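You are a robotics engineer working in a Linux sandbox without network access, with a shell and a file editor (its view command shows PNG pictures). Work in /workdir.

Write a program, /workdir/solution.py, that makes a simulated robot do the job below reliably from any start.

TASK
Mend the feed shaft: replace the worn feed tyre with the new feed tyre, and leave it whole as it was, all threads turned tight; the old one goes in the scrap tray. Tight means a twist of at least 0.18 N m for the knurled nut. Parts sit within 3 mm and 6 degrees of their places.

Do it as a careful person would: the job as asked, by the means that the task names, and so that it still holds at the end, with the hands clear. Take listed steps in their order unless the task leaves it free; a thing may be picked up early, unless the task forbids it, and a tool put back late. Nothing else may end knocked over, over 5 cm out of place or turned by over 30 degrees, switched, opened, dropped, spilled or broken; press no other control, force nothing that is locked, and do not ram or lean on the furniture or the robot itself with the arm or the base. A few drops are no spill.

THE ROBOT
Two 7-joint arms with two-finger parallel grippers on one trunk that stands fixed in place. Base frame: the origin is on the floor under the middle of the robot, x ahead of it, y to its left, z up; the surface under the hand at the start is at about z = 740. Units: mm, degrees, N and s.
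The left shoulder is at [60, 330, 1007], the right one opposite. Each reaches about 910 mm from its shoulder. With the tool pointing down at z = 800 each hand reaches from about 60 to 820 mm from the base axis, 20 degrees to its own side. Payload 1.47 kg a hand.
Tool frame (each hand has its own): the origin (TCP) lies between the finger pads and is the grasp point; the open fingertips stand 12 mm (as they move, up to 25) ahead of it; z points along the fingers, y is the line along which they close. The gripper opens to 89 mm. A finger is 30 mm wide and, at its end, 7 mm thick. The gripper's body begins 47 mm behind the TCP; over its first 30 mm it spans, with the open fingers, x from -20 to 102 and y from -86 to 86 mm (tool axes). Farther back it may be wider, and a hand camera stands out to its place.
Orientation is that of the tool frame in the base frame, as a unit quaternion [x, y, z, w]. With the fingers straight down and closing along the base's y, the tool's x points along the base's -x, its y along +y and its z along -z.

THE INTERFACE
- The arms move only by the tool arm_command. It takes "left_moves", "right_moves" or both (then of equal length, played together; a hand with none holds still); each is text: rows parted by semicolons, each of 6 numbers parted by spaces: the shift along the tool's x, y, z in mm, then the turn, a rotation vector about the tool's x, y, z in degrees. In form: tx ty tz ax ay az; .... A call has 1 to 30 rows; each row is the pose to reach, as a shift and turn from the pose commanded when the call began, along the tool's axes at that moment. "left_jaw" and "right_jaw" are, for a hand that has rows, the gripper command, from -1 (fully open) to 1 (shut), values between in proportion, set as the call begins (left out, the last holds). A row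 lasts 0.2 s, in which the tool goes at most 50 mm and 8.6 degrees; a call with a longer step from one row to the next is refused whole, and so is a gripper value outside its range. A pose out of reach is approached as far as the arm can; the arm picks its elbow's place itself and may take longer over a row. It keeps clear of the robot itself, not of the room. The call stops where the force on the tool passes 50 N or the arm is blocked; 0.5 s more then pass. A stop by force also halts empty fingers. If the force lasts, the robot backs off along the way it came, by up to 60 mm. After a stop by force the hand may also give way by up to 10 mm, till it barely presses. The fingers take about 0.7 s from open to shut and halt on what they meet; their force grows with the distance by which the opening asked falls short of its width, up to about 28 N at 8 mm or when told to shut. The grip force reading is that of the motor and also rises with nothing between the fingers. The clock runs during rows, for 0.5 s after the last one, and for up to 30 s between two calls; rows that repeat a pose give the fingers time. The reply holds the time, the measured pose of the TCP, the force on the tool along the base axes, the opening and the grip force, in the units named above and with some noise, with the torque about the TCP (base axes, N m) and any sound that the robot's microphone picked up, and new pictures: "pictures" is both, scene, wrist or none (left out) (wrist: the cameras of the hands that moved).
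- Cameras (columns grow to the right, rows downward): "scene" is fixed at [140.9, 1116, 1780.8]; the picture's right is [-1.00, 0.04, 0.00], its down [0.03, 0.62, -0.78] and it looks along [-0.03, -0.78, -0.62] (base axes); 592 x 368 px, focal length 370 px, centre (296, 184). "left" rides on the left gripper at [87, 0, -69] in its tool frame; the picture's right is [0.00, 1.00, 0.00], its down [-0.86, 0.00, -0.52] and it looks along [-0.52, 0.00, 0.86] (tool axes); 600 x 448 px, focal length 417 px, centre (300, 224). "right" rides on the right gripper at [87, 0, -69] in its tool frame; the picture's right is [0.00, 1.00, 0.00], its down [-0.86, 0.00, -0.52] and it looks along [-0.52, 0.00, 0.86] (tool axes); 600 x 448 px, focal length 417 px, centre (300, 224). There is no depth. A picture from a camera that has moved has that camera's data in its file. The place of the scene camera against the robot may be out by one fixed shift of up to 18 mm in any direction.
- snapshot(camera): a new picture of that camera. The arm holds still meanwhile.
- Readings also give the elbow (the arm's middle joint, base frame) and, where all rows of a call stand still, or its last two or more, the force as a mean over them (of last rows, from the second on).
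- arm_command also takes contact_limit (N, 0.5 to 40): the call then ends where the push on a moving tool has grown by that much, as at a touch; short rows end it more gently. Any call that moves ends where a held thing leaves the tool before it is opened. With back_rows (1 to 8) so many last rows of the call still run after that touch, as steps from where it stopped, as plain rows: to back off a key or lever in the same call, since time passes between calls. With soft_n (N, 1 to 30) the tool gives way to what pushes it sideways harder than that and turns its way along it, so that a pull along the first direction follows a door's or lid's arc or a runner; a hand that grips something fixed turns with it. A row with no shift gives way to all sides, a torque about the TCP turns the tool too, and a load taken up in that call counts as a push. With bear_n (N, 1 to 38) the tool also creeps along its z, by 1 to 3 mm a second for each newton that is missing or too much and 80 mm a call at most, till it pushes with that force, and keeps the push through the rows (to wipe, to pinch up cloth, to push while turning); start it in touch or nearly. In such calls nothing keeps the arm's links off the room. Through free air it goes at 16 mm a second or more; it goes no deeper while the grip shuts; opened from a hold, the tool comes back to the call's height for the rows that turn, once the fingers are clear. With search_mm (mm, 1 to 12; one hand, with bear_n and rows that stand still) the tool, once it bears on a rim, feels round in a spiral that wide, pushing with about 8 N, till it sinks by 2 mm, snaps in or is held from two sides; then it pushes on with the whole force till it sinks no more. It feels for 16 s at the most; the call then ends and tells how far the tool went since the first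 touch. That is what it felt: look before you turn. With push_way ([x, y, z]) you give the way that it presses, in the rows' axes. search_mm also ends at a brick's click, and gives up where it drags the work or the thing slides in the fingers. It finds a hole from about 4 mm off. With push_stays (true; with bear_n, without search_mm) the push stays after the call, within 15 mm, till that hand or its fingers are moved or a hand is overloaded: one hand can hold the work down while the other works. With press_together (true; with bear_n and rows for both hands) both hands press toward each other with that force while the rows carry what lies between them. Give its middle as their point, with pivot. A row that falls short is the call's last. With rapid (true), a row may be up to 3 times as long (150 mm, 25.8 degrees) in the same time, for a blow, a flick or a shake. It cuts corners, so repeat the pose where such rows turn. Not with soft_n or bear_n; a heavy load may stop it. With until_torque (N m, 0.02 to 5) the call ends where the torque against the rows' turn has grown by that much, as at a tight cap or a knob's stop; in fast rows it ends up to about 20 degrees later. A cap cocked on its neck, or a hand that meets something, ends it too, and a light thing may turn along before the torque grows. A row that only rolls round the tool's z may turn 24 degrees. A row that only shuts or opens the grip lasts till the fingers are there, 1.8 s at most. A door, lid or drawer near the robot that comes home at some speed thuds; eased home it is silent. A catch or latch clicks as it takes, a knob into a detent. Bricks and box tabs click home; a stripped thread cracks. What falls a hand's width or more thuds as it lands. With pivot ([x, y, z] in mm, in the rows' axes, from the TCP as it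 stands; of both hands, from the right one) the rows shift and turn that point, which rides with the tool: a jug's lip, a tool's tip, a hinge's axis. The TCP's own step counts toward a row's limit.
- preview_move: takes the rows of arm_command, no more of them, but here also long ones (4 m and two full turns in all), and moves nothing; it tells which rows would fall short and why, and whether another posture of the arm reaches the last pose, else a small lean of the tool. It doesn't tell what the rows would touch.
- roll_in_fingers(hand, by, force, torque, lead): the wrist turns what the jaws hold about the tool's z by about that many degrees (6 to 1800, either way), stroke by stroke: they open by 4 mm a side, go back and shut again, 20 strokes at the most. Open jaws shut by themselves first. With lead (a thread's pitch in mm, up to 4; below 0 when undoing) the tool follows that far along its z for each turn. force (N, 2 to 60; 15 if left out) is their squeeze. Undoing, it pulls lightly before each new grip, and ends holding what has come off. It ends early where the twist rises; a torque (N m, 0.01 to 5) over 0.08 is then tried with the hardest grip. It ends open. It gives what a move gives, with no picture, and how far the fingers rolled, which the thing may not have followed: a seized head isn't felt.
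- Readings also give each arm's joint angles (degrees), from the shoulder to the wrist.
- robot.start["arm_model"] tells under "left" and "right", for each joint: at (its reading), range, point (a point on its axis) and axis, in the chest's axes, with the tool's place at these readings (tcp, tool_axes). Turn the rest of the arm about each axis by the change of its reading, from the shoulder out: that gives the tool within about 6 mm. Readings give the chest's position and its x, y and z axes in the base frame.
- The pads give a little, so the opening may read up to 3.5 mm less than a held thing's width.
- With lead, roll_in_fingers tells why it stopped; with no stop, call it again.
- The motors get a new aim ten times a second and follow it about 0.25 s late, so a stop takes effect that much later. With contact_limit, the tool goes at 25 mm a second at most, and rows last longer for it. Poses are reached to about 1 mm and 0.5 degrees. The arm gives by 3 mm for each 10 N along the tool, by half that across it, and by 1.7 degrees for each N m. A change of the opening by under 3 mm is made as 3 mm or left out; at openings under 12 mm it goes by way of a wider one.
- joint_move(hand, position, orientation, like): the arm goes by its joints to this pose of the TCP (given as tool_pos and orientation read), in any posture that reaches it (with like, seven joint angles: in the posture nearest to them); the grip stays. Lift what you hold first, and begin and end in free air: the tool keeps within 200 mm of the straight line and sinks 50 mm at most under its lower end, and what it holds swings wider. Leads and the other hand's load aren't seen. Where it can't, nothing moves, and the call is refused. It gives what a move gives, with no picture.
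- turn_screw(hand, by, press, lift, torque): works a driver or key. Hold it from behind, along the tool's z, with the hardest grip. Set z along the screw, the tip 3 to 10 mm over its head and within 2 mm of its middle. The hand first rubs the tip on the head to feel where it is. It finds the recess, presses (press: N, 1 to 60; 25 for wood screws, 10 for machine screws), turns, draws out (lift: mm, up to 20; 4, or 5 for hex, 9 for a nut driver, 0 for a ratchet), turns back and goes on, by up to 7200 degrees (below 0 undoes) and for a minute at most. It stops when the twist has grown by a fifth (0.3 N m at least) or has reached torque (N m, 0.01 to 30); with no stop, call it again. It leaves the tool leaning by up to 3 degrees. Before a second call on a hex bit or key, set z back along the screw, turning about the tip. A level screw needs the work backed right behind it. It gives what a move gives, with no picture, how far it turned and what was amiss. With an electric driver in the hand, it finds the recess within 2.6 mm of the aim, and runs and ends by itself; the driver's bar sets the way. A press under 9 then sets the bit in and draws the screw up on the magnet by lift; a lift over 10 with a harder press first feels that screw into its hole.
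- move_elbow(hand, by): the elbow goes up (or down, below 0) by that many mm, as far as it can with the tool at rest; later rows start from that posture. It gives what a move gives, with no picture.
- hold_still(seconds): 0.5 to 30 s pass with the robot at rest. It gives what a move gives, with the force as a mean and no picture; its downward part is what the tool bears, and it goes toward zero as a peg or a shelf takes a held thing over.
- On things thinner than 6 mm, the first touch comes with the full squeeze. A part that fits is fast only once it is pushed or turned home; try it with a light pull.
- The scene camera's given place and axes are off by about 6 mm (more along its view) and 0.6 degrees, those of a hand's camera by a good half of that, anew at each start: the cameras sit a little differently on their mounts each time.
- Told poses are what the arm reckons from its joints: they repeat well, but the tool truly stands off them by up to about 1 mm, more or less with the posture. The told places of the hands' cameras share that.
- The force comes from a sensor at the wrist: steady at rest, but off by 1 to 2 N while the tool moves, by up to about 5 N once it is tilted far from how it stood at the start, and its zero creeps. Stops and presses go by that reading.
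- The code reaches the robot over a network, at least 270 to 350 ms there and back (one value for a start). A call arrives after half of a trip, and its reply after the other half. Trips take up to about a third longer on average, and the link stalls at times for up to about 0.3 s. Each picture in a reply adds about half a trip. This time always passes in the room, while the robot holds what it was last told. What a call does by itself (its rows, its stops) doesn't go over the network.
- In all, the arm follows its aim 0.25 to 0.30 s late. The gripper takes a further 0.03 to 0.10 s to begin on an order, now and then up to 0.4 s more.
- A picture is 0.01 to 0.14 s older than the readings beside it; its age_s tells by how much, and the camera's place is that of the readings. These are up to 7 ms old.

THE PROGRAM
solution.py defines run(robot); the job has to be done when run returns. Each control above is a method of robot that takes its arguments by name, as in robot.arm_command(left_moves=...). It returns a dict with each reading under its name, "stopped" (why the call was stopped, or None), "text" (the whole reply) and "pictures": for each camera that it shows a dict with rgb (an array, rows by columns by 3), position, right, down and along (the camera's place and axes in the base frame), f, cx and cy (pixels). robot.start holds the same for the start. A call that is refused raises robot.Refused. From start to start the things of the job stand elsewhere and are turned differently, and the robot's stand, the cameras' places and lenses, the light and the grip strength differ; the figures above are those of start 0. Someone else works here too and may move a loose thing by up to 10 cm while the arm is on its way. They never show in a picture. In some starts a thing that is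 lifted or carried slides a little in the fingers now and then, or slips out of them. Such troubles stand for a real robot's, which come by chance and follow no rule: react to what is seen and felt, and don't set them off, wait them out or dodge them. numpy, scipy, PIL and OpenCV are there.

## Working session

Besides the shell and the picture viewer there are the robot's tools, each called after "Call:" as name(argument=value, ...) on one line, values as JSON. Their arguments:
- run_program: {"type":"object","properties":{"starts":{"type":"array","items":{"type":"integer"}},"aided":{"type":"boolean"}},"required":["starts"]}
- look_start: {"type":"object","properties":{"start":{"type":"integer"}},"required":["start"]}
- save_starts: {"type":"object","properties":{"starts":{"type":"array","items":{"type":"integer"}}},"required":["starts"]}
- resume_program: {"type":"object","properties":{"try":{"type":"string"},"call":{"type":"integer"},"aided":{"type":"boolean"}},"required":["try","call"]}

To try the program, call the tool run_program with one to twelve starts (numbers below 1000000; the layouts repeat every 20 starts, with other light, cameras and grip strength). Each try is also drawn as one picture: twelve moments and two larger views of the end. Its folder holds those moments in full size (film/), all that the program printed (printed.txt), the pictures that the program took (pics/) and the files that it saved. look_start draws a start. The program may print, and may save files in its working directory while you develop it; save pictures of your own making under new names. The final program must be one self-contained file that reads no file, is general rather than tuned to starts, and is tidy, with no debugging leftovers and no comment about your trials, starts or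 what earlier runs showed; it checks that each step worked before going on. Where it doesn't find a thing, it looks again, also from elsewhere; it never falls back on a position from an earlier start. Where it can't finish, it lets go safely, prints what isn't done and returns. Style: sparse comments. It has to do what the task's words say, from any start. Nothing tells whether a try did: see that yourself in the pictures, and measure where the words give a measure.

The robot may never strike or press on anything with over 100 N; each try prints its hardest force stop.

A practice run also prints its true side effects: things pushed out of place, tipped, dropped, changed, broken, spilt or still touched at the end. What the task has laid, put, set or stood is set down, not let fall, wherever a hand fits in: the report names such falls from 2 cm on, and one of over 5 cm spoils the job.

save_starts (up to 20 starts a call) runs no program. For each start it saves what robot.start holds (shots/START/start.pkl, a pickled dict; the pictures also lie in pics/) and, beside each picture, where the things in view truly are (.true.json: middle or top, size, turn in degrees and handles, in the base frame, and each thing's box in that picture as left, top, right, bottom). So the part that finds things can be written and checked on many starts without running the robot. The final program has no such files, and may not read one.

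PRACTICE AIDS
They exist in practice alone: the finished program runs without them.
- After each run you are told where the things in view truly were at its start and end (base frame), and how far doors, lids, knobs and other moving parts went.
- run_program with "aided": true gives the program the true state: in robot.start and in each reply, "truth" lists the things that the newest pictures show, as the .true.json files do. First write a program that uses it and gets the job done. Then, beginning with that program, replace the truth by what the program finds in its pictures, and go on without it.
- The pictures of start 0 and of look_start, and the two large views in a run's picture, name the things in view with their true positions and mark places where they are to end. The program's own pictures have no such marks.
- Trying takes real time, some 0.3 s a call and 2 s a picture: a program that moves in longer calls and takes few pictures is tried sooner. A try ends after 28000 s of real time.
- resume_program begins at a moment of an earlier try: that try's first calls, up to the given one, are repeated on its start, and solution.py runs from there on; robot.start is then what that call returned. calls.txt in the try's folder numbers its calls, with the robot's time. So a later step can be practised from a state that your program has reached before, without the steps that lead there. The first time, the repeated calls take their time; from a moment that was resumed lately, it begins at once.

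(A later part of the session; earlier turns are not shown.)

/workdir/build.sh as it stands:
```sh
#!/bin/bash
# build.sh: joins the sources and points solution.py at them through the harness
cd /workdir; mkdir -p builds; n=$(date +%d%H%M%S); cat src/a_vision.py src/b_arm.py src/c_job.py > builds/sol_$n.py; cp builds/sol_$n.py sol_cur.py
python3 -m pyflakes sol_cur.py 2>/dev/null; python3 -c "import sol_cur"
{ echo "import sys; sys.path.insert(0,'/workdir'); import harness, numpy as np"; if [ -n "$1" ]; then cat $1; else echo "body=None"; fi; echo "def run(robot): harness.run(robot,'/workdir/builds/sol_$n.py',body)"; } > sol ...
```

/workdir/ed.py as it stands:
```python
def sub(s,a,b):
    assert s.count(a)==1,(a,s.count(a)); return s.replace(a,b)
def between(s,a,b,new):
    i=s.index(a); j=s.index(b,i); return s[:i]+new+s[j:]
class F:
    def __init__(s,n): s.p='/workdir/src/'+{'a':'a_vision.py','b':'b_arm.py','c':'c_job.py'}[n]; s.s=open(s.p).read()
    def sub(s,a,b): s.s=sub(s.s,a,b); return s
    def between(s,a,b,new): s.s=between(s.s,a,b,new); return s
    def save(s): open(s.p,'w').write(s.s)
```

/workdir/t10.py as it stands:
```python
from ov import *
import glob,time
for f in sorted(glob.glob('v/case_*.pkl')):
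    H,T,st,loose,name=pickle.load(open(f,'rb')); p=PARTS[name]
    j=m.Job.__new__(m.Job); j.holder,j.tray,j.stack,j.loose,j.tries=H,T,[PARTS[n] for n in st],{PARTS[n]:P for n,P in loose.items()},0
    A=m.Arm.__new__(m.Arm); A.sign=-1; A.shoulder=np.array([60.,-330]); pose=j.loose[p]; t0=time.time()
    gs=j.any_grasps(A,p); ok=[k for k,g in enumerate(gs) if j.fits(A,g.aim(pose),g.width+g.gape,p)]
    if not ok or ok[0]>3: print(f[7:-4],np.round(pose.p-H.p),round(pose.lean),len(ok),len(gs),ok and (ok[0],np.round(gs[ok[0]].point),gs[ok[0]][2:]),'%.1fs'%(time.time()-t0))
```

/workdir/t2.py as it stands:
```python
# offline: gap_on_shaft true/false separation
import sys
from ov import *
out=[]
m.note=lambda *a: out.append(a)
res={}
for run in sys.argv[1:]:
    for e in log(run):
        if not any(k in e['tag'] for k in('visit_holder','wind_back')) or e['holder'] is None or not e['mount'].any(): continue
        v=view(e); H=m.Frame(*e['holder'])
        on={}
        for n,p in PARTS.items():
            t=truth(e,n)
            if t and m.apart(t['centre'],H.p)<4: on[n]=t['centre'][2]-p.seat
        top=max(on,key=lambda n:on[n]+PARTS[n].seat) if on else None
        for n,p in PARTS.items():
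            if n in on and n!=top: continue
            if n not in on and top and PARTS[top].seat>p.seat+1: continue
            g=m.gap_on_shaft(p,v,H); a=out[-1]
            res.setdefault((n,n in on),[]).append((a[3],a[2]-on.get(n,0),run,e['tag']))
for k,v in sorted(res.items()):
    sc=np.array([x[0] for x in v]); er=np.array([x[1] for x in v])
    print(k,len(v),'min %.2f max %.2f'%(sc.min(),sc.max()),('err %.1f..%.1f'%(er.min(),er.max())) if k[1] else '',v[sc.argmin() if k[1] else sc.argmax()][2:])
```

View /workdir/v/a.png

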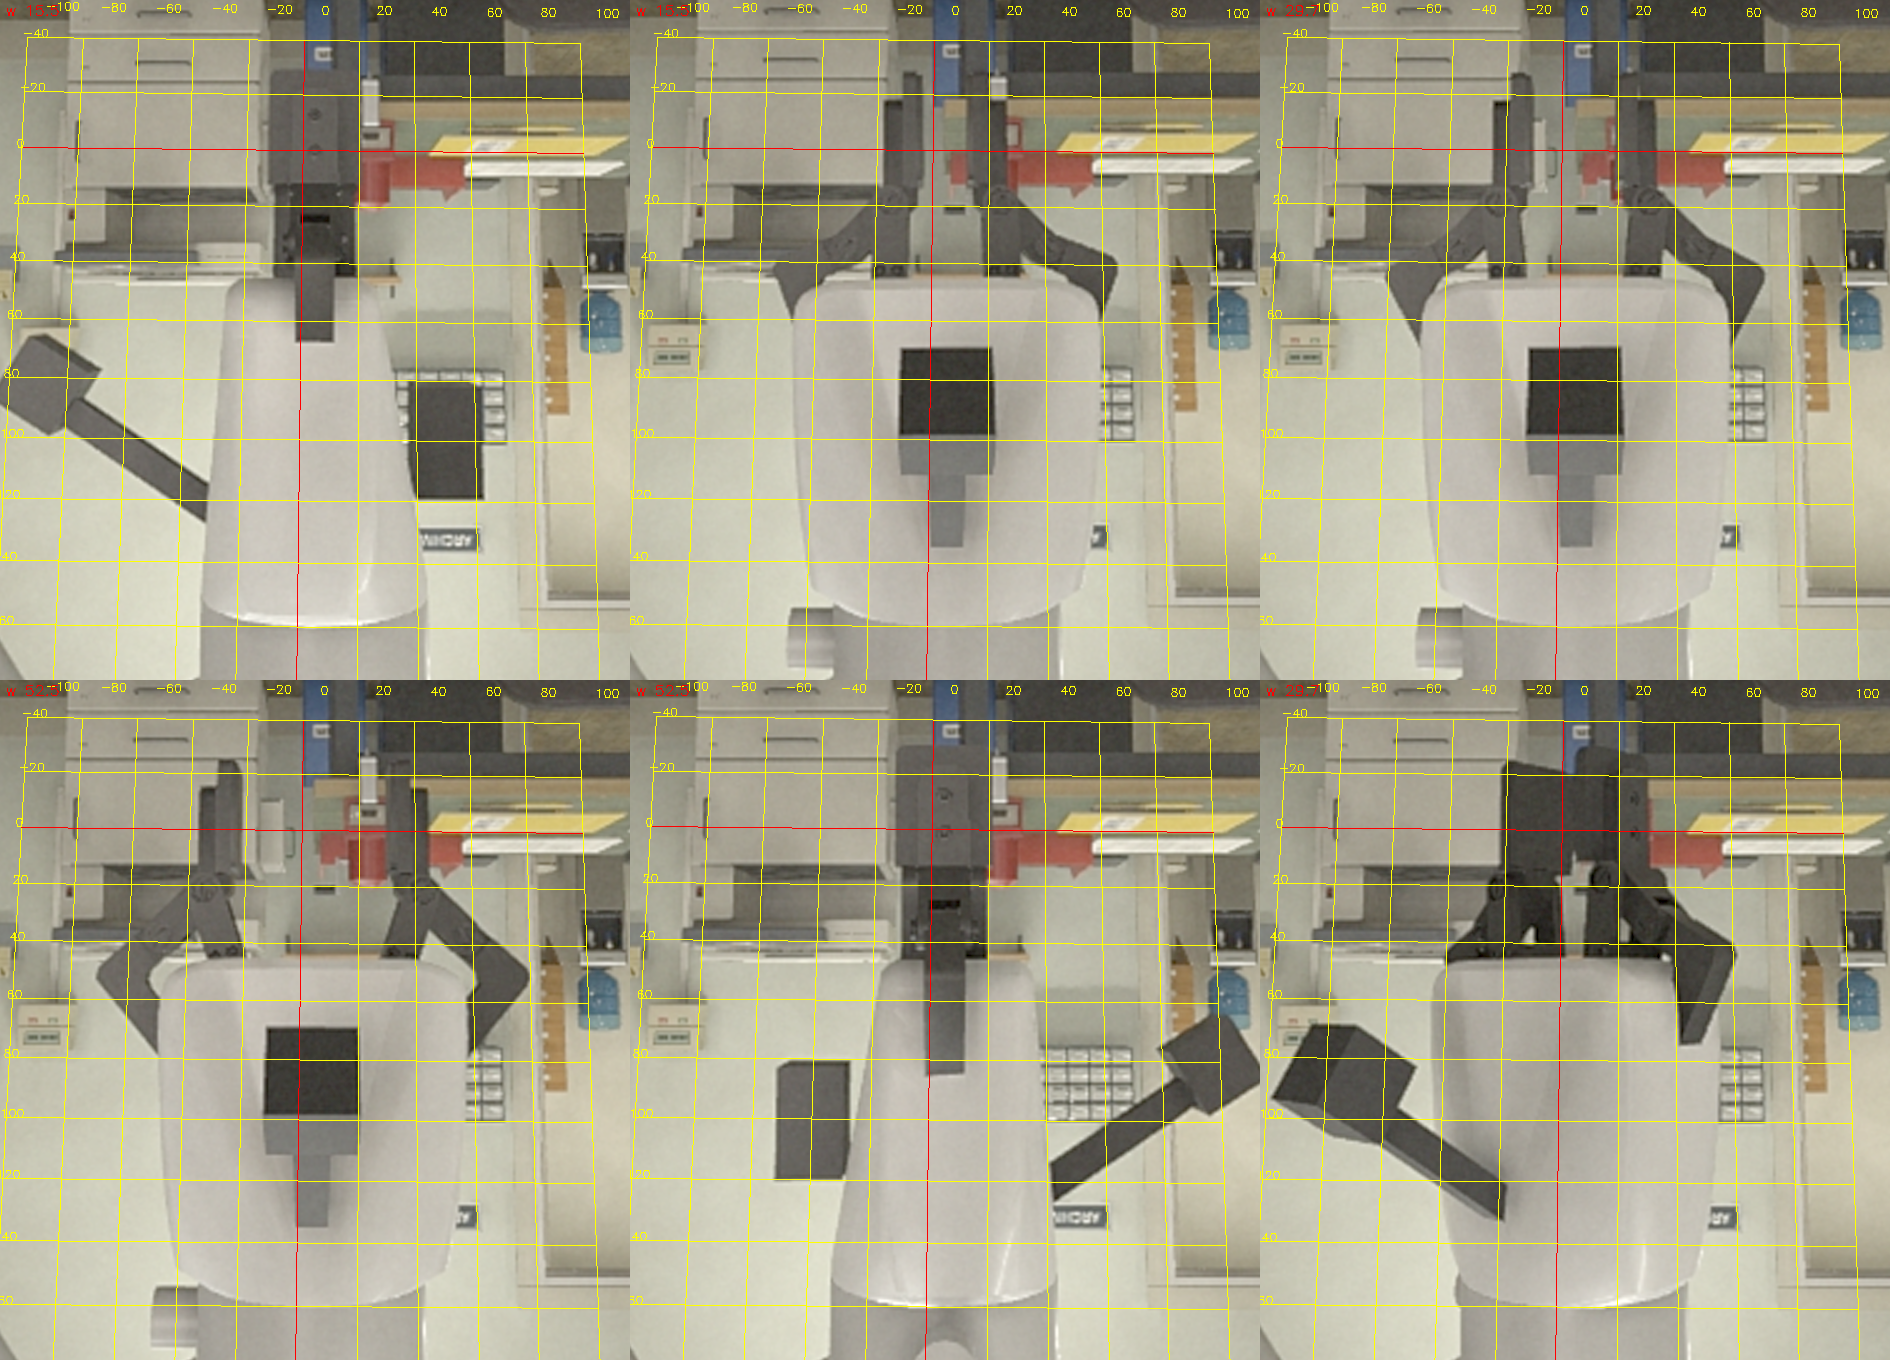

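```bash
cd /workdir && cat > e7.py <<'EOF'
from ed import *
a=F('a')
a.between('''    return [np.array(box) for box in (([-15, y, -47]''','''def behind_box''','''    return np.array([([-15, y, -47], [15, y + 7, tip]), ([-15, y, -47], [15, y + 13, tip - 9]),
                     ([-15, y, -47], [15, y + 30, -22]), ([-8, y, -70], [8, 54 + 0.8 * y, -33])])


''')
a.save()
b=F('b')
b.between('''    boxes += [([-20, -45, -100]''','''    points = []''','''    boxes += [([-30, -56, -80], [30, 56, -47]), ([-40, -56, -180], [40, 56, -80]), ([-59, -28, -122], [-40, 28, -80]),
              ([30, -17, -130], [107, 17, -64]), ([-65, -65, -300], [65, 65, -180])]
''')
b.save()
EOF
python3 e7.py; ./build.sh; (python3 t2.py 017_start{20,21,26,39} 018_start{13,21} > v/t2.txt &); python3 t10.py; sleep 5; cat v/t2.txt
```

```text
10_nut_608 [ 4. 40. 30.] 0 42 600 (25, array([ 8.,  0., 22.]), (30.0, np.float64(28.000000000000025), 14.0)) 1.3s
10_spacer_620 [15. 85.  9.] 90 6 216 (141, array([-7.,  0., 24.]), (-50.0, 24.5, 14.0)) 0.6s
10_tyre_788 [ 183. -101.   19.] 90 126 576 (55, array([ 0.,  0., 28.]), (30.0, 38.0, 14.0)) 1.6s
11_bush_674 [169.   6.  10.] 90 220 480 (256, array([ 0.,  0., 16.]), (0.0, 20.4, 14.0)) 1.2s
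11_bush_676 [171.   6.  10.] 90 240 528 (288, array([ 0.,  0., 16.]), (0.0, 20.4, 14.0)) 1.2s
11_disc_699 [194.  90.  17.] 90 224 480 (256, array([0., 0., 9.]), (0.0, 33.4, 14.0)) 1.1s
11_nut_460 [-44. -79.   7.] 180 109 600 (11, array([ 8.,  0., 22.]), (30.0, np.float64(28.000000000000046), 14.0)) 1.3s
12_disc_457 [  2. -88.   5.] 0 16 600 (67, array([ 6.,  0., 20.]), (0.0, np.float64(33.40000000000002), 14.0)) 1.4s
12_spacer_413 [-43. -78.   8.] 90 10 276 (70, array([-3.,  0., 28.]), (30.0, 16.4, 7.0)) 0.6s
13_disc_520 [ 15. -91.   6.] 0 75 600 (10, array([ 0.,  0., 20.]), (0.0, np.float64(33.40000000000002), 14.0)) 1.3s
13_spacer_488 [-17. -31.  35.] 0 12 960 (213, array([-7.,  0., 24.]), (-50.0, np.float64(16.400000000000084), 14.0)) 2.2s
13_tyre_538 [ 34. -75.  11.] 0 8 960 (105, array([-14.,   0.,  20.]), (-50.0, np.float64(38.00000000000005), 14.0)) 2.2s
1_bush_544 [39. 25. 29.] 0 20 600 (27, array([ 8.,  0., 23.]), (30.0, np.float64(20.400000000000034), 14.0)) 1.3s
1_tyre_510 [  5. -77.  20.] 90 62 576 (34, array([-15.,   0.,  18.]), (-50.0, 38.0, 14.0)) 1.5s
7_bush_459 [-46.  68.  10.] 90 3 288 (240, array([ 4.,  0., 33.]), (30.0, 13.5, 14.0)) 0.6s
7_disc_506 [  2. 137.  12.] 90 84 384 (49, array([-15.,   0.,  19.]), (-50.0, np.float64(35.26345841512497), 14.0)) 0.9s
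7_spacer_498 [ -6. -44.  34.] 0 83 960 (31, array([ 7.,  0., 22.]), (30.0, np.float64(16.40000000000003), 14.0)) 2.3s
7_tyre_482 [-22. -83.  11.] 0 196 960 (4, array([ 0.,  0., 15.]), (0.0, np.float64(38.000000000000114), 14.0)) 2.5s
7_tyre_506 [ 2. 49. 34.] 0 128 960 (24, array([ 4.,  0., 20.]), (30.0, np.float64(38.8), 14.0)) 2.5s
('brass bush', False) 40 min 0.00 max 0.00  ('017_start20', '79 visit_holder>look_from')
('brass bush', True) 14 min 0.73 max 0.85 err -0.2..2.9 ('018_start13', '75 visit_holder>look_from')
('guide disc', False) 24 min 0.00 max 0.00  ('017_start20', '93 visit_holder>look_from')
('guide disc', True) 16 min 0.88 max 0.97 err -0.7..2.0 ('017_start20', '221 visit_holder>look_from')
('knurled nut', False) 54 min 0.00 max 0.20  ('018_start13', '274 visit_holder>look_from')
('knurled nut', True) 18 min 0.73 max 0.90 err -0.4..1.7 ('017_start26', '341 visit_holder>look_from')
('long spacer', False) 12 min 0.00 max 0.00  ('017_start20', '107 visit_holder>look_from')
('long spacer', True) 12 min 0.82 max 0.87 err -1.7..2.6 ('017_start26', '179 visit_holder>look_from')
('new feed tyre', False) 6 min 0.00 max 0.00  ('017_start20', '107 visit_holder>look_from')
('new feed tyre', True) 6 min 0.77 max 0.83 err -1.0..1.2 ('018_start13', '219 visit_holder>look_from')
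('worn feed tyre', False) 7 min 0.00 max 0.83  ('018_start21', '130 visit_holder>look_from')
('worn feed tyre', True) 5 min 0.73 max 0.80 err -0.5..0.7 ('017_start26', '109 visit_holder>look_from')
```

```bash
cd /workdir && for r in 016_start0 016_start17 017_start2{0,1,2,3,4,5,6,7,8} 017_start3{5,7,9} 018_start{13,21,24,39}; do echo -n "$r: "; grep -E "run_down>roll|tighten>" runs/$r/trace.txt | tail -n 9 | awk '/run_down>roll|tighten>/{ for(i=1;i<=NF;i++) if($i=="Tz") tz=$(i+1); match($0,/, -?[0-9]+\] /); s=$0; sub(/.*q\[/,"",s); sub(/\].*/,"",s); n=split(s,a,", "); if(n==7 && $0~/roll/) printf "%s:%s ", a[7], tz}'; grep "\* holder" runs/$r/trace.txt | tail -3 | sed 's/.*\] \([-0-9.]*\) \[.*/\1/' | tr '\n' ' '; echo; done; grep -B3 -A25 -i "holder.*turn" runs/*/printed.txt | head -5
```

```text
016_start0: -34:-0.1 -86:-0.01 -80:-0.14 -78:0.23 -179.89 -179.9 -179.93 
016_start17: -85:0.0 -72:-0.11 -70:0.24 -68:0.27 -0.1 -0.11 -0.12 
017_start20: -74:0.21 -71:0.15 -68:0.13 -66:0.05 -63:0.03 -60:0.18 -57:0.22 -55:0.26 -179.92 -179.7 -179.88 
017_start21: -90:0.0 -74:-0.09 -72:0.2 -69:0.27 -179.66 -179.76 -179.63 
017_start22: -86:0.0 -79:-0.15 -76:0.18 -74:0.26 -0.49 -0.47 -0.49 
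017_start23: -85:-0.01 -77:-0.16 -75:0.19 -72:0.23 179.99 -179.74 -179.84 
017_start24: -20:-0.09 -83:-0.02 -79:-0.02 -77:0.23 0.57 0.62 0.65 
017_start25: -88:0.0 -83:-0.13 -81:0.19 -78:0.33 -0.31 -0.29 -0.32 
017_start26: -24:-0.08 -85:0.01 -78:0.0 -76:0.27 -0.42 -0.39 -0.3 
017_start27: -90:0.01 -87:-0.07 -85:0.24 -82:0.29 0.37 0.24 0.34 
017_start28: -42:-0.03 -87:-0.01 -80:-0.2 -78:0.25 -0.21 -0.43 -0.28 
017_start35: -84:0.01 -75:-0.07 -72:0.24 -70:0.25 0.42 0.58 0.42 
017_start37: -83:-0.01 -75:-0.14 -73:0.13 -70:0.3 -0.11 -0.12 -0.18 
017_start39: -61:-0.07 -88:0.0 -76:-0.08 -74:0.29 179.56 179.52 179.45 
018_start13: -84:0.0 -78:0.01 -76:0.24 -73:0.27 -179.5 -179.52 -179.53 
018_start21: 17:-0.11 -76:-0.01 -68:-0.08 -66:0.24 -179.82 -179.74 -179.71 
018_start24: -84:-0.01 -73:-0.13 -71:0.18 -68:0.21 -65:0.29 -0.61 -0.57 -0.72 
018_start39: -82:-0.02 -77:-0.09 -74:0.2 -72:0.25 -179.75 -179.78 -179.74 
```

```bash
cd /workdir && ls && wc -l src/*.py && cat build.sh && cat src/a_vision.py
```

```text
__pycache__
aided1.py
build.sh
builds
col.py
d1.py
dims.py
drop.py
e1.py
e2.py
e3.py
e4.py
e5.py
e6.py
e7.py
ed.py
exp1.py
exp2.py
exp3.py
exp4.py
exp5.py
fitgeo.py
fk.py
harness.py
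lay.py
lib0.py
logsheet.py
mont.py
ov.py
pics
runs
s4.py
sheet.py
short.py
shots
sol_cur.py
solution.py
src
src_v1
src_v2
src_v3
src_v4
src_v5
start0
t1.py
t10.py
t11.py
t2.py
t3.py
t4.py
t5.py
t6.py
t7.py
t8.py
t9.py
tr.sh
v
vis.py
  588 src/a_vision.py
  259 src/b_arm.py
  696 src/c_job.py
 1543 total
#!/bin/bash
# build.sh: joins the sources and points solution.py at them through the harness
cd /workdir; mkdir -p builds; n=$(date +%d%H%M%S); cat src/a_vision.py src/b_arm.py src/c_job.py > builds/sol_$n.py; cp builds/sol_$n.py sol_cur.py
python3 -m pyflakes sol_cur.py 2>/dev/null; python3 -c "import sol_cur"
{ echo "import sys; sys.path.insert(0,'/workdir'); import harness, numpy as np"; if [ -n "$1" ]; then cat $1; else echo "body=None"; fi; echo "def run(robot): harness.run(robot,'/workdir/builds/sol_$n.py',body)"; } > solution.py
"""Mends the feed shaft: strips it down to the worn tyre, fits the new one and builds it up again."""
from contextlib import suppress
from copy import copy
from functools import cached_property, partial
from itertools import chain, product
from typing import NamedTuple

import cv2
import numpy as np

UP = np.array([0.0, 0.0, 1.0])
TABLE = 740.0
SHAFT_TOP = TABLE + 147.0
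CRUISE = SHAFT_TOP + 55.0       # TCP height for looking and for moving about
LOW = 34.0                      # parts are carried this far over the table
OPEN = 88.8
GAPE = 14.0                     # how much wider than a part the fingers open
FOREARM = 108.0                 # the forearm's middle line keeps this far from the shaft
TILTS = np.arange(-50.0, 31.0, 5.0)
CELL, BORDER = 60, 200          # pixels
PITCH = 1.25
THREAD = 7.5
TIGHT = 0.24

# Hue, saturation and value ranges, with the table as white.
COLOURS = {
    "orange": ((9, 30), (0.6, 1.0), (0.2, 9.0)),
    "brass": ((30, 62), (0.42, 1.0), (0.15, 9.0)),
    "blue": ((212, 245), (0.42, 1.0), (0.1, 9.0)),
    "green": ((115, 172), (0.22, 1.0), (0.08, 9.0)),
    "brown": ((8, 42), (0.2, 0.58), (0.1, 0.72)),
    "red": ((-14, 9), (0.42, 1.0), (0.2, 9.0)),
    "grey": ((-60, 300), (0.0, 0.3), (0.0, 9.0)),
    "slate": ((195, 230), (0.13, 0.38), (0.3, 0.95)),
    "table": ((-60, 300), (0.0, 0.085), (0.6, 1.4)),
}


def note(*words):
    pass


class Setback(Exception):
    """A step went wrong and may be tried again."""


def unit(v):
    return v / np.maximum(np.linalg.norm(v, axis=-1, keepdims=True), 1e-9)


def turn(degrees):
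    return cv2.Rodrigues(np.radians(np.asarray(degrees, float)))[0]


def turn_of(matrix):
    return np.degrees(cv2.Rodrigues(matrix)[0].ravel())


def wrap(degrees):
    return (degrees + 180.0) % 360.0 - 180.0


def bearing(v):
    return np.degrees(np.arctan2(v[1], v[0]))


def apart(a, b):
    return np.hypot(a[0] - b[0], a[1] - b[1])


def grid(*axes):
    return np.stack(np.meshgrid(*axes, indexing="ij"), -1).reshape(-1, len(axes))


def span(half, step):
    return np.arange(-half, half + step / 2, step)


def finger_reach(width):
    """How far the fingertips stand ahead of the TCP at this opening."""
    return np.sqrt(55.0 ** 2 - (width / 2 - 8.9) ** 2) - 29.8


def finger_boxes(width):
    """The finger on the tool's +y side, as boxes in the tool frame."""
    tip, y = finger_reach(width), width / 2
    return np.array([([-15, y, -47], [15, y + 7, tip]), ([-15, y, -47], [15, y + 13, tip - 9]),
                     ([-15, y, -47], [15, y + 30, -22]), ([-8, y, -70], [8, 54 + 0.8 * y, -33])])


def behind_box(points, eye, low, high):
    way = eye - points + 1e-9
    a, b = (low - points) / way, (high - points) / way
    return np.maximum(np.minimum(a, b).max(1), 0) < np.minimum(np.maximum(a, b).min(1), 1)


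def behind_cylinder(points, eye, radius, bottom, top):
    way = eye - points + 1e-9
    a, b = (bottom - points[:, 2]) / way[:, 2], (top - points[:, 2]) / way[:, 2]
    first, last = np.maximum(np.minimum(a, b), 0), np.minimum(np.maximum(a, b), 1)
    nearest = np.clip(-(points * way)[:, :2].sum(1) / (way[:, :2] ** 2).sum(1), first, last)
    return (first < last) & (np.linalg.norm((points + nearest[:, None] * way)[:, :2], axis=1) < radius)


class Frame(NamedTuple):
    """A place and an orientation."""
    p: np.ndarray
    R: np.ndarray = np.eye(3)

    def out(self, points):
        return points @ self.R.T + self.p

    def into(self, points):
        return (points - self.p) @ self.R

    def carry(self, other):
        return Frame(self.out(other.p), self.R @ other.R)

    def holds(self, other):
        return Frame(self.into(other.p), self.R.T @ other.R)

    @property
    def lean(self):
        return np.degrees(np.arccos(np.clip(self.R[2, 2], -1, 1)))


class Body:
    """Coaxial cylinders (radius, bottom, top), further circles (radius, z) and a block under them.

    Covers are cylinders that only hide things.
    """

    def __init__(self, solids=(), circles=(), block=None, covers=()):
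        self.solids, self.circles, self.block, self.covers = list(solids), list(circles), block, list(covers)

    def shows(self, points, eye):
        seen = np.ones(len(points), bool)
        for radius, bottom, top in self.solids + self.covers:
            seen &= ~behind_cylinder(points, eye, radius - 0.15, bottom + 0.15, top - 0.15)
        if self.block:
            x, y, z = self.block
            seen &= ~behind_box(points, eye, np.array([-x, -y, 0]) + 0.1, np.array([x, y, z]) - 0.1)
        return seen

    def edges(self, view, pose):
        """Points on the edges that face the camera, and the edges' directions."""
        eye = pose.into(view.eye.p)
        points, ways, lines = [], [], []
        for radius, z in self.circles + [(r, z) for r, *ends in self.solids for z in ends]:
            a = np.linspace(0, 2 * np.pi, int(28 + 1.5 * radius), endpoint=False)
            if abs(eye[2] - z) < 0.06 * np.linalg.norm(eye):
                # Of a face seen edge-on only the near rim shows.
                inner = any(r > radius and bottom - 1 < z < top + 1 for r, bottom, top in self.solids)
                a = a[(np.cos(a) * eye[0] + np.sin(a) * eye[1] > radius) & (not inner)]
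            points.append(np.c_[radius * np.cos(a), radius * np.sin(a), np.full_like(a, z)])
            ways.append(np.c_[-np.sin(a), np.cos(a), np.zeros_like(a)])
        for radius, bottom, top in self.solids:
            for side in (1, -1):
                a = np.arctan2(eye[1], eye[0]) + side * np.arccos(min(1, radius / (np.hypot(*eye[:2]) + 1e-6)))
                rim = radius * np.array([np.cos(a), np.sin(a), 0])
                lines.append((rim + bottom * UP, rim + top * UP, 2.5))
        if self.block:
            corners = np.array([[1, 1, 1], [-1, 1, 1], [-1, -1, 1], [1, -1, 1]]) * self.block
            lines += [(corners[i], corners[i - 1], 3.0) for i in range(4)]
        for a, b, step in lines:
            n = int(np.linalg.norm(b - a) / step) + 1
            points.append(a + np.outer((np.arange(n) + 0.5) / n, b - a))
            ways.append(np.tile(unit(b - a), (n, 1)))
        points, ways = np.vstack(points), np.vstack(ways)
        seen = self.shows(points, eye)
        return pose.out(points[seen]), ways[seen] @ pose.R.T

    def outline(self, view, pose):
        """Those of the edges that are in the picture."""
        points, ways = self.edges(view, pose)
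        seen = view.sees(points)
        return points[seen], ways[seen]


class Part(Body):
    """A ring of the stack, about its middle. seat is that middle's height on the shaft."""

    def __init__(self, name, colour, radius, height, seat, width, bore=4.45, hub=0.0, collar=None, spare=2.0):
        top = height / 2
        solids = [(radius, -top, top)]
        if collar:
            solids = [(collar[0], -top, collar[1] - top), (radius, collar[1] - top, top)]
        if hub:
            solids = [(hub, -top, top), (radius, 0.5 - top, top - 0.5)]
        super().__init__(solids, [(bore, -top), (bore, top)])
        self.name, self.colour, self.radius, self.height = name, colour, radius, height
        self.seat, self.width, self.collar = TABLE + seat, width, collar
        self.face = (max(bore, hub) + radius) / 2
        # Tyres sit deeper than the fingers are long, so the hand leans to let the shaft pass its body.
        self.tilt = 30.0 if hub else 0.0
        self.spare = spare

    def depth(self, R):
        """How far the lowest point lies under the middle."""
        return max(r * np.hypot(R[0, 2], R[1, 2]) - z * R[2, 2] for r, *ends in self.solids for z in ends)

    def lean(self, R):
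        """How far it is from standing the right way up."""
        return np.degrees(np.arccos(np.clip(R[2, 2] if self.collar else abs(R[2, 2]), -1, 1)))

    def hold(self, tilt, lying=False):
        """Where its middle goes in the tool frame, with the fingers reaching almost down to its support."""
        corner = np.array([15.0 * np.sign(tilt), 0.0, finger_reach(self.width)])
        room = self.radius - 2.0 if lying else self.height / 2 - self.spare
        ahead, _, up = Aim(UP, 0.0, tilt).R
        return corner + room * (up + ahead * (1.42 / np.tan(np.radians(2 * tilt)) if tilt else 0.0))

    def rims(self):
        return np.array([r * turn(UP * a)[0] + z * UP for r, *ends in self.solids for z in ends for a in range(0, 360, 20)])

    def threaded(self, z):
        """Its look with the shaft through it and its middle at this height."""
        if SHAFT_TOP < z + self.height / 2 + 2:
            return self
        return Body(self.solids, covers=[(4.2, 0.0, SHAFT_TOP - z)])

    def coloured(self, view, pose, wall=True):
        """The share of its visible surface that has its colour."""
        a = np.linspace(0, 2 * np.pi, 24, endpoint=False)
        _, bottom, top = self.solids[-1]
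        rings = [(self.face, top), (self.face, bottom)] + [(self.radius, bottom + 3), (self.radius, top - 3)] * wall
        points = np.vstack([np.c_[r * np.cos(a), r * np.sin(a), np.full_like(a, z)] for r, z in rings])
        points = pose.out(points[self.shows(points, pose.into(view.eye.p))])
        points = points[view.sees(points)]
        return view.sample(view.mask(self.colour), view.project(points)[None]).mean() if len(points) else 0.0


NUT = Part("knurled nut", "grey", 15.0, 15.0, 139.5, 28.0, bore=4.3, collar=(7.5, 5.0))
BUSH = Part("brass bush", "brass", 11.0, 15.0, 124.5, 20.4)
DISC = Part("guide disc", "orange", 18.0, 13.0, 110.5, 33.4, spare=1.7)
SPACER = Part("long spacer", "blue", 9.0, 26.0, 91.0, 16.4, spare=6.0)
WORN = Part("worn feed tyre", "brown", 19.8, 24.0, 66.0, 38.0, hub=12.0, spare=2.5)
NEW = Part("new feed tyre", "green", 20.0, 24.0, 66.0, 38.8, hub=12.0, spare=2.5)
PLATE = (44.45, 54.6, 21.7)
TRAY = Body(block=(59.5, 59.5, 28.0))


def holder_body(stack, with_parts=False):
    """The holder about the middle of its foot. The parts on it have play, so they mostly just hide it."""
    parts = [(r, a + part.seat - TABLE, b + part.seat - TABLE) for part in stack for r, a, b in part.solids]
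    fixed = [(23.0, 22.0, 40.0), (9.0, 40.0, 54.0)]
    if with_parts:
        return Body(parts, block=PLATE, covers=fixed)
    return Body([(4.0, 40.0, 145.0)], [(3.0, 147.0)], PLATE, fixed + parts)


class View:
    """A hand camera's picture, with the camera's mount corrected."""

    def __init__(self, picture, tool, width, mount, white=None):
        self.tool, self.width, self.f = tool, width, picture["f"]
        self.centre = np.array([picture["cx"], picture["cy"]]) - 0.5
        u, _, vt = np.linalg.svd(np.array([picture[k] for k in ("right", "down", "along")], float).T)
        self.told = Frame(np.array(picture["position"], float), u @ vt)
        self.remount(mount)
        image = cv2.GaussianBlur(picture["rgb"].astype(np.float32), (0, 0), 0.7)
        pixels = image[::4, ::4].reshape(-1, 3)
        bright = pixels.max(1)
        plain = (pixels.min(1) > 0.75 * bright) & (bright > np.percentile(bright, 40))
        table = np.median(pixels[plain] if plain.any() else pixels, 0)
        self.white = table / table.mean() if white is None else white
        self.image = (image / (self.white * table.mean())).astype(np.float32)
        self.masks, self.screen = {}, None

    def remount(self, mount):
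        self.eye = self.told.carry(Frame(mount[:3], turn(mount[3:])))

    def seeking(self, part, body, pose):
        """The same view, with the outline of the part's colour as an edge and the body in the way."""
        view = copy(self)
        view.screen = body, pose
        if part is not NUT:
            view.tensors = self.tensors + [gradient_tensor(cv2.GaussianBlur(0.15 * self.mask(part.colour), (0, 0), 0.8))]
        return view

    def project(self, points):
        q = self.eye.into(points)
        return self.centre + self.f * q[..., :2] / np.maximum(q[..., 2:], 1)

    def at_height(self, pixels, z):
        flat = (np.asarray(pixels, float) - self.centre) / self.f
        way = np.concatenate([flat, np.ones_like(flat[..., :1])], -1) @ self.eye.R.T
        return self.eye.p + way * (z - self.eye.p[2]) / np.minimum(way[..., 2:], -1e-6)

    @staticmethod
    def sample(image, pixels):
        pixels = pixels.astype(np.float32)
        return cv2.remap(image, pixels[..., 0], pixels[..., 1], cv2.INTER_LINEAR, borderMode=cv2.BORDER_REPLICATE)

    def sees(self, points, margin=1.2):
        """Which points lie in the picture and not behind a finger."""
        pixels = self.project(points)
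        seen = ((pixels > 4) & (pixels < np.array(self.image.shape[1::-1]) - 5)).all(1)
        if self.screen:
            body, pose = self.screen
            seen &= body.shows(pose.into(points + 2 * UP), pose.into(self.eye.p))
        points, eye = self.tool.into(points), self.tool.into(self.eye.p)
        for side in ([1, 1, 1], [1, -1, 1]):
            for low, high in finger_boxes(self.width):
                seen &= ~behind_box(points * side, eye * side, low - margin, high + margin)
        return seen

    def normals(self, points, ways):
        pixels = self.project(points)
        along = unit(self.project(points + 0.2 * ways) - pixels)
        return pixels, along[:, ::-1] * [1, -1]

    @cached_property
    def tensors(self):
        return [gradient_tensor(self.image)]

    @cached_property
    def edge_maps(self):
        """The strength of edges by the direction of their normal, in steps of 15 degrees, with a wide border."""
        maps = [edge_strength(self.tensors, *turn(UP * angle)[:2, 0]) for angle in range(0, 180, 15)]
        return np.pad(np.array(maps, np.float32), ((0, 0), (BORDER, BORDER), (BORDER, BORDER)))

    @cached_property
    def hsv(self):
        hsv = cv2.cvtColor(cv2.GaussianBlur(self.image, (0, 0), 0.8), cv2.COLOR_RGB2HSV)
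        hsv[..., 0] = (hsv[..., 0] + 60) % 360 - 60
        return hsv

    def mask(self, colour):
        if colour not in self.masks:
            low, high = np.array(COLOURS[colour]).T
            self.masks[colour] = ((self.hsv >= low) & (self.hsv <= high)).all(2).astype(np.float32)
        return self.masks[colour]

    def steel(self):
        """Grey that is bluer than the table around it, or clearly lighter or darker."""
        small = np.clip(self.image[::4, ::4] * 150, 0, 255).astype(np.uint8)
        around = cv2.resize(cv2.medianBlur(small, 41), self.image.shape[1::-1]) / 150.0 + 0.01
        ratio = cv2.GaussianBlur(self.image, (0, 0), 1.5) / around
        level = ratio.mean(2)
        odd = (ratio[..., 2] - ratio[..., 0] > 0.025 * level) | (abs(level - 1) > 0.25)
        return odd & (self.hsv[..., 1] < 0.16) & (self.hsv[..., 2] > 0.2)

    def blobs(self, colour, z):
        """Patches of a colour, as their outlines and areas on the level z."""
        mask = cv2.morphologyEx(self.mask(colour).astype(np.uint8), cv2.MORPH_CLOSE, np.ones((3, 3), np.uint8))
        mask = cv2.morphologyEx(mask, cv2.MORPH_OPEN, np.ones((3, 3), np.uint8))
        for contour in cv2.findContours(mask, cv2.RETR_EXTERNAL, cv2.CHAIN_APPROX_SIMPLE)[0]:
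            hull = self.at_height(cv2.convexHull(contour)[:, 0], z)[:, :2].astype(np.float32)
            if len(hull) > 2 and 100 < hull[:, 0].mean() < 1000 and abs(hull[:, 1].mean()) < 800:
                yield hull, cv2.contourArea(hull)


def gradient_tensor(image):
    gx, gy = (np.atleast_3d(cv2.Sobel(image, cv2.CV_32F, *d, scale=0.125)) for d in ((1, 0), (0, 1)))
    return cv2.GaussianBlur(np.dstack([(a * b).sum(2) for a, b in ((gx, gx), (gx, gy), (gy, gy))]), (0, 0), 0.8)


def edge_strength(tensors, nx, ny):
    xx, xy, yy = np.moveaxis(np.array(tensors), -1, 0)
    across = np.maximum(nx * nx * xx + 2 * nx * ny * xy + ny * ny * yy, 0)
    along = np.maximum(xx + yy - across, 0)
    return np.tanh(np.maximum(np.sqrt(across) - 2 * np.sqrt(along), 0).max(0) / 0.025)


def edge_match(body, view, pose, shifts=np.zeros((1, 3))):
    """How well the picture's edges follow the body's outline, 0 to 1, for each shift of the pose."""
    points, ways = body.outline(view, pose)
    if len(points) < 25:
        return np.zeros(len(shifts))
    pixels = view.project(points + shifts[:, None])
    return edge_strength([view.sample(tensor, pixels) for tensor in view.tensors], *view.normals(points, ways)[1].T).mean(1)


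def best_match(body, view, poses, shifts, cost=0.0):
    """The best shift of each pose, best first, as (match, pose). cost is charged for each mm of shift."""
    found = []
    for pose in poses:
        match = edge_match(body, view, pose, shifts) - cost * np.linalg.norm(shifts, axis=1)
        found.append((match.max(), Frame(pose.p + shifts[match.argmax()], pose.R)))
    return sorted(found, key=lambda item: -item[0])


def nearest_edges(view, points, ways, window):
    """For each point the offset to the picture's edge along its normal, that normal and a weight."""
    pixels, normals = view.normals(points, ways)
    steps = span(np.ceil(window) + 1, 0.5)
    line = pixels[:, None] + steps[:, None] * normals[:, None]
    profile = sum(view.sample(view.image, line + k * normals[:, None, ::-1] * [1, -1]) for k in (-1, 0, 1)) / 3
    slope = np.linalg.norm(profile[:, 2:] - profile[:, :-2], axis=2)
    before, here, after, steps = slope[:, :-2], slope[:, 1:-1], slope[:, 2:], steps[2:-2]
    merit = (here > before) * (here >= after) * np.sqrt(here) * np.exp(-0.5 * (steps / (0.6 * window)) ** 2)
    at = np.arange(len(points)), merit.argmax(1)
    fine = 0.25 * (before[at] - after[at]) / np.minimum(before[at] - 2 * here[at] + after[at], -1e-9)
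    weights = np.clip((here[at] - 0.015) / 0.06, 0, 1) * (merit[at] > 0)
    return steps[at[1]] + np.clip(fine, -0.5, 0.5), normals, weights


def refine(body, views, pose, slack, axes=np.eye(3), windows=(4, 3, 2, 2), mount=None):
    """Fits a pose to the edges. slack: how far it may shift along and turn about the axes.

    A given mount of the camera is fitted along with it, in place.
    """
    slack = np.r_[slack, (4, 4, 8, 0.6, 0.6, 0.6) if mount is not None else np.zeros(6)] + 1e-6
    moved = np.r_[np.zeros(6), mount if mount is not None else np.zeros(6)]
    for window in windows:
        rows, offsets, weights = [], [], []
        for view in views:
            points, ways = body.outline(view, pose)
            if len(points) < 12:
                continue
            offset, normals, weight = nearest_edges(view, points, ways, window)
            q = view.eye.into(points)
            slope = np.c_[normals, -(normals * q[:, :2]).sum(1) / q[:, 2]] * (view.f / q[:, 2:])
            pull = slope @ view.eye.R.T
            rows.append(np.c_[pull @ axes, np.radians(np.cross(points - pose.p, pull)) @ axes,
                              -slope, -np.radians(np.cross(q, slope))])
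            offsets.append(offset)
            weights.append(weight)
        if not rows:
            break
        rows, offsets, weights = np.vstack(rows), np.concatenate(offsets), np.concatenate(weights)
        step = np.zeros(12)
        for scale in window * np.array([2, 0.6, 0.4, 0.3, 0.25, 0.25]):
            w = weights / (1 + ((rows @ step - offsets) / scale) ** 2) / window ** 2
            step = np.linalg.solve(rows.T * w @ rows + np.diag(slack ** -2), rows.T * w @ offsets - moved / slack ** 2)
        moved += step
        pose = Frame(pose.p + axes @ step[:3], turn(axes @ step[3:6]) @ pose.R)
        if mount is not None:
            mount[:] = moved[6:]
            for view in views:
                view.remount(mount)
    return pose


def fit_mount(body, views, pose, slack):
    """The body's pose and the camera's mount on which views from several sides agree."""
    shifts = grid(span(18, 1.5), span(18, 1.5), span(8, 8))
    starts = [best_match(body, view, [pose], shifts)[0][1] for view in views]
    offsets = [refine(body, [view], start, (4, 4, 4, 0, 0, 3)).p - pose.p for view, start in zip(views, starts)]
    rows = np.vstack([np.c_[np.eye(3), -view.eye.R] for view in views])
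    prior = np.diag(np.r_[slack[:3], 4.0, 4.0, 4.0] ** -2)
    moved = np.linalg.solve(rows.T @ rows + prior, rows.T @ np.concatenate(offsets))
    pose, mount = Frame(pose.p + moved[:3] * [1, 1, 0], pose.R), np.r_[moved[3:], 0.0, 0.0, 0.0]
    for view in views:
        view.remount(mount)
    return refine(body, views, pose, slack, windows=(10, 8, 6, 5, 4, 3, 2, 2, 2), mount=mount), mount


def find_block(body, view, colour, plausible=lambda pose: True):
    """Finds the holder's plate or the tray by colour and size."""
    x, y, z = body.block
    found = []
    for hull, area in view.blobs(colour, TABLE + z):
        if 0.55 < area / (4 * x * y) < 1.8:
            middle, _, angle = cv2.minAreaRect(hull)
            poses = [Frame(np.array([*middle, TABLE]), turn(UP * (angle + quarter + off)))
                     for quarter in (0, 90) for off in span(9, 3)]
            pose = best_match(body, view, poses, grid(span(20, 2), span(20, 2), [0]))[0][1]
            pose = refine(body, [view], pose, (5, 5, 4, 0, 0, 5))
            if plausible(pose):
                found.append((edge_match(body, view, pose)[0], Frame(np.array([*pose.p[:2], TABLE]), pose.R)))
    match, pose = max(found, key=lambda item: item[0], default=(0, None))
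    return pose if match > 0.55 else None


def likeness(part, view, pose):
    """How much the picture looks like the part at this pose, 0 to 1."""
    shown = view.sees(part.edges(view, pose)[0]).mean()
    colour = 0.3 + 1.2 * part.coloured(view, pose)
    return edge_match(part, view, pose)[0] * min(1.0, colour) * min(1.0, shown / 0.7)


def fit_loose(part, views, pose):
    """Refines a loose part's pose; one that may just stand or lie is fitted as that. Returns its likeness too."""
    def rated(pose):
        return np.mean([likeness(part, view, pose) for view in views]), pose

    def squared(middle, lean):
        pose = refine(part, views, Frame(middle, leaning(lean, bearing(axis))), (4, 4, 4, 0, 0, 5), windows=(3, 2, 2))
        rest = TABLE + part.depth(pose.R)
        # A single picture tells the height only by the part's size.
        doubt = 3.0 + (len(views) == 1) * np.sum((pose.p - views[0].eye.p) ** 2) / (2 * views[0].f * part.radius)
        if abs(pose.p[2] - rest) < doubt:
            pose = Frame(views[-1].at_height(views[-1].project(pose.p), rest), pose.R)
            pose = refine(part, views, pose, (3, 3, 0, 0, 0, 5), windows=(2, 2))
        return rated(pose)

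    pose = refine(part, views, pose, (5, 5, 5, 12, 12, 12), windows=(4, 3, 3, 2, 2))
    lean, axis = part.lean(pose.R), pose.R[:, 2] * (1 if part.collar or pose.lean < 90 else -1)
    free = rated(Frame(pose.p, leaning(lean, bearing(axis))))
    square = 90 * round(lean / 90)
    if abs(lean - square) > 22:
        return free
    if part.collar and square != 90:
        # A collar on top has faint edges, so it counts even where it matches a little worse.
        knurl = pose.p + axis * part.collar[1] / 2
        upright, inverted = (squared(knurl + side * UP * part.collar[1] / 2, 90 + 90 * side) for side in (-1, 1))
        best = inverted if inverted[0] > upright[0] - 0.13 else upright
    else:
        best = squared(pose.p, square)
    on_table = abs(best[1].p[2] - part.depth(best[1].R) - TABLE) < 0.1
    return best if abs(lean - square) < 7 or best[0] + 0.05 * on_table > free[0] else free


def leaning(lean, heading):
    return turn(UP * heading) @ turn([0, lean, 0])


def scan(part, view, pixel):
    """For each way in which the part may rest, where it best matches the edges in the cell round this pixel."""
    leans = [(0, 1), (22, 6), (45, 10), (68, 14), (90, 24)] + [(112, 14), (135, 10), (158, 6), (180, 1)] * bool(part.collar)
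    for lean, count in leans:
        for heading in np.arange(count) * 360 / count:
            R = leaning(lean, heading)
            z = TABLE + 8 + part.depth(R)
            pixels, normals = view.normals(*part.edges(view, Frame(view.at_height(pixel, z), R)))
            corners = np.clip(np.round(pixels).astype(int) + BORDER - CELL // 2, 0, None)
            kinds = np.round(bearing(normals.T) / 15).astype(int) % 12
            match = sum(view.edge_maps[k, y:y + CELL, x:x + CELL] for k, (x, y) in zip(kinds, corners)) / len(kinds)
            _, best, _, place = cv2.minMaxLoc(match)
            yield best, Frame(view.at_height(pixel + place - CELL // 2, z), R)


def guesses(part, view, plausible):
    """Poses at which the picture may show the part, best first."""
    cue = view.steel() + view.mask("slate") if part is NUT else view.mask(part.colour)
    found = []
    for x, y in grid(*(range(0, size - 10, CELL) for size in cue.shape[::-1])):
        pixel = np.array([x, y]) + CELL // 2
        if cue[y:y + CELL, x:x + CELL].sum() > 40 and plausible(view.at_height(pixel, TABLE + 20), 45):
            best = sorted(scan(part, view, pixel), key=lambda item: -item[0])[:12]
            found += [(likeness(part, view, pose), pose) for _, pose in best if plausible(pose.p, 10)]
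    poses = []
    for match, pose in sorted(found, key=lambda item: -item[0]):
        rivals = [other for other in poses if apart(other.p, pose.p) < 12]
        if match > 0.3 and len(rivals) < 4 and all(part.lean(other.R.T @ pose.R) > 20 for other in rivals):
            poses.append(pose)
    return poses[:14]


def find_standing(part, view, expected):
    """The pose of a part that stands on the table near where it is expected, or None."""
    start = Frame(np.array([*expected.p[:2], TABLE + part.height / 2]))
    match, pose = fit_loose(part, [view], best_match(part, view, [start], grid(span(12, 1), span(12, 1), [0]))[0][1])
    return pose if match > 0.62 and apart(pose.p, start.p) < 20 and pose.lean < 1 and abs(pose.p[2] - start.p[2]) < 0.1 else None


def find_again(part, views, pose, depth):
    """Fits a part that the first view shows at the pose, give or take the depth, to all views. Returns its likeness too."""
    ray = unit(pose.p - views[0].eye.p)
    shifts = grid(span(2, 1), span(2, 1), span(depth, 1)) @ np.array([[1, 0, 0], [0, 1, 0], ray])
    match, pose = best_match(part, views[-1], [pose], shifts)[0]
    return fit_loose(part, views, pose) if match > 0.25 else (0.0, pose)


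def find_in_hand(part, view, grip):
    """Where the part now sits in the tool frame, given where it last sat; None if it isn't seen there."""
    axes, last = view.tool.R, view.tool.carry(grip)

    def merit(pose):
        explained = (edge_match(part, view, pose)[0] - 0.3) * min(len(part.outline(view, pose)[0]) / 110, 1)
        return explained - 0.012 * np.linalg.norm(pose.p - last.p) - 0.008 * last.holds(pose).lean

    poses = [Frame(last.p, turn(axes[:, 1] * a) @ last.R) for a in span(24, 6)]
    shifts = grid(span(12, 0.75), [0], span(12, 0.75)) @ axes.T
    starts = [start for _, start in best_match(part, view, poses, shifts, 0.015)]
    starts = [last] + sorted(starts, key=merit)[-3:]
    pose = max((refine(part, [view], start, (4, 0.5, 4, 0.5, 8, 0), axes, (4, 3, 3, 2, 2, 2)) for start in starts), key=merit)
    note("in hand", part.name, view.tool.into(pose.p), view.tool.into(pose.p) - grip.p, last.holds(pose).lean, edge_match(part, view, pose)[0])
    return view.tool.holds(pose) if edge_match(part, view, pose)[0] > 0.5 else None


def gap_on_shaft(part, view, holder):
    """How far over its seat the part sits on the shaft; None if it isn't seen there."""
    def at(z):
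        return Frame(np.array([*holder.p[:2], z]))

    def merit(pose):
        colour = min(1.0, 2 * part.coloured(view, pose, wall=False))
        return edge_match(part.threaded(pose.p[2]), view, pose)[0] * colour

    pose = max(map(at, np.arange(part.seat - 2, SHAFT_TOP + part.height / 2 + 1, 1.0)), key=merit)
    play = 0.0 if part is NUT else 0.15
    axes = turn(UP * bearing(view.eye.p - holder.p))
    pose = refine(part.threaded(pose.p[2]), [view], pose, (play, 0.6, 2, 0, 0, 0), axes, (3, 2, 2))
    note("gap", part.name, pose.p[2] - part.seat, merit(pose))
    return pose.p[2] - part.seat if merit(pose) > 0.47 else None
```

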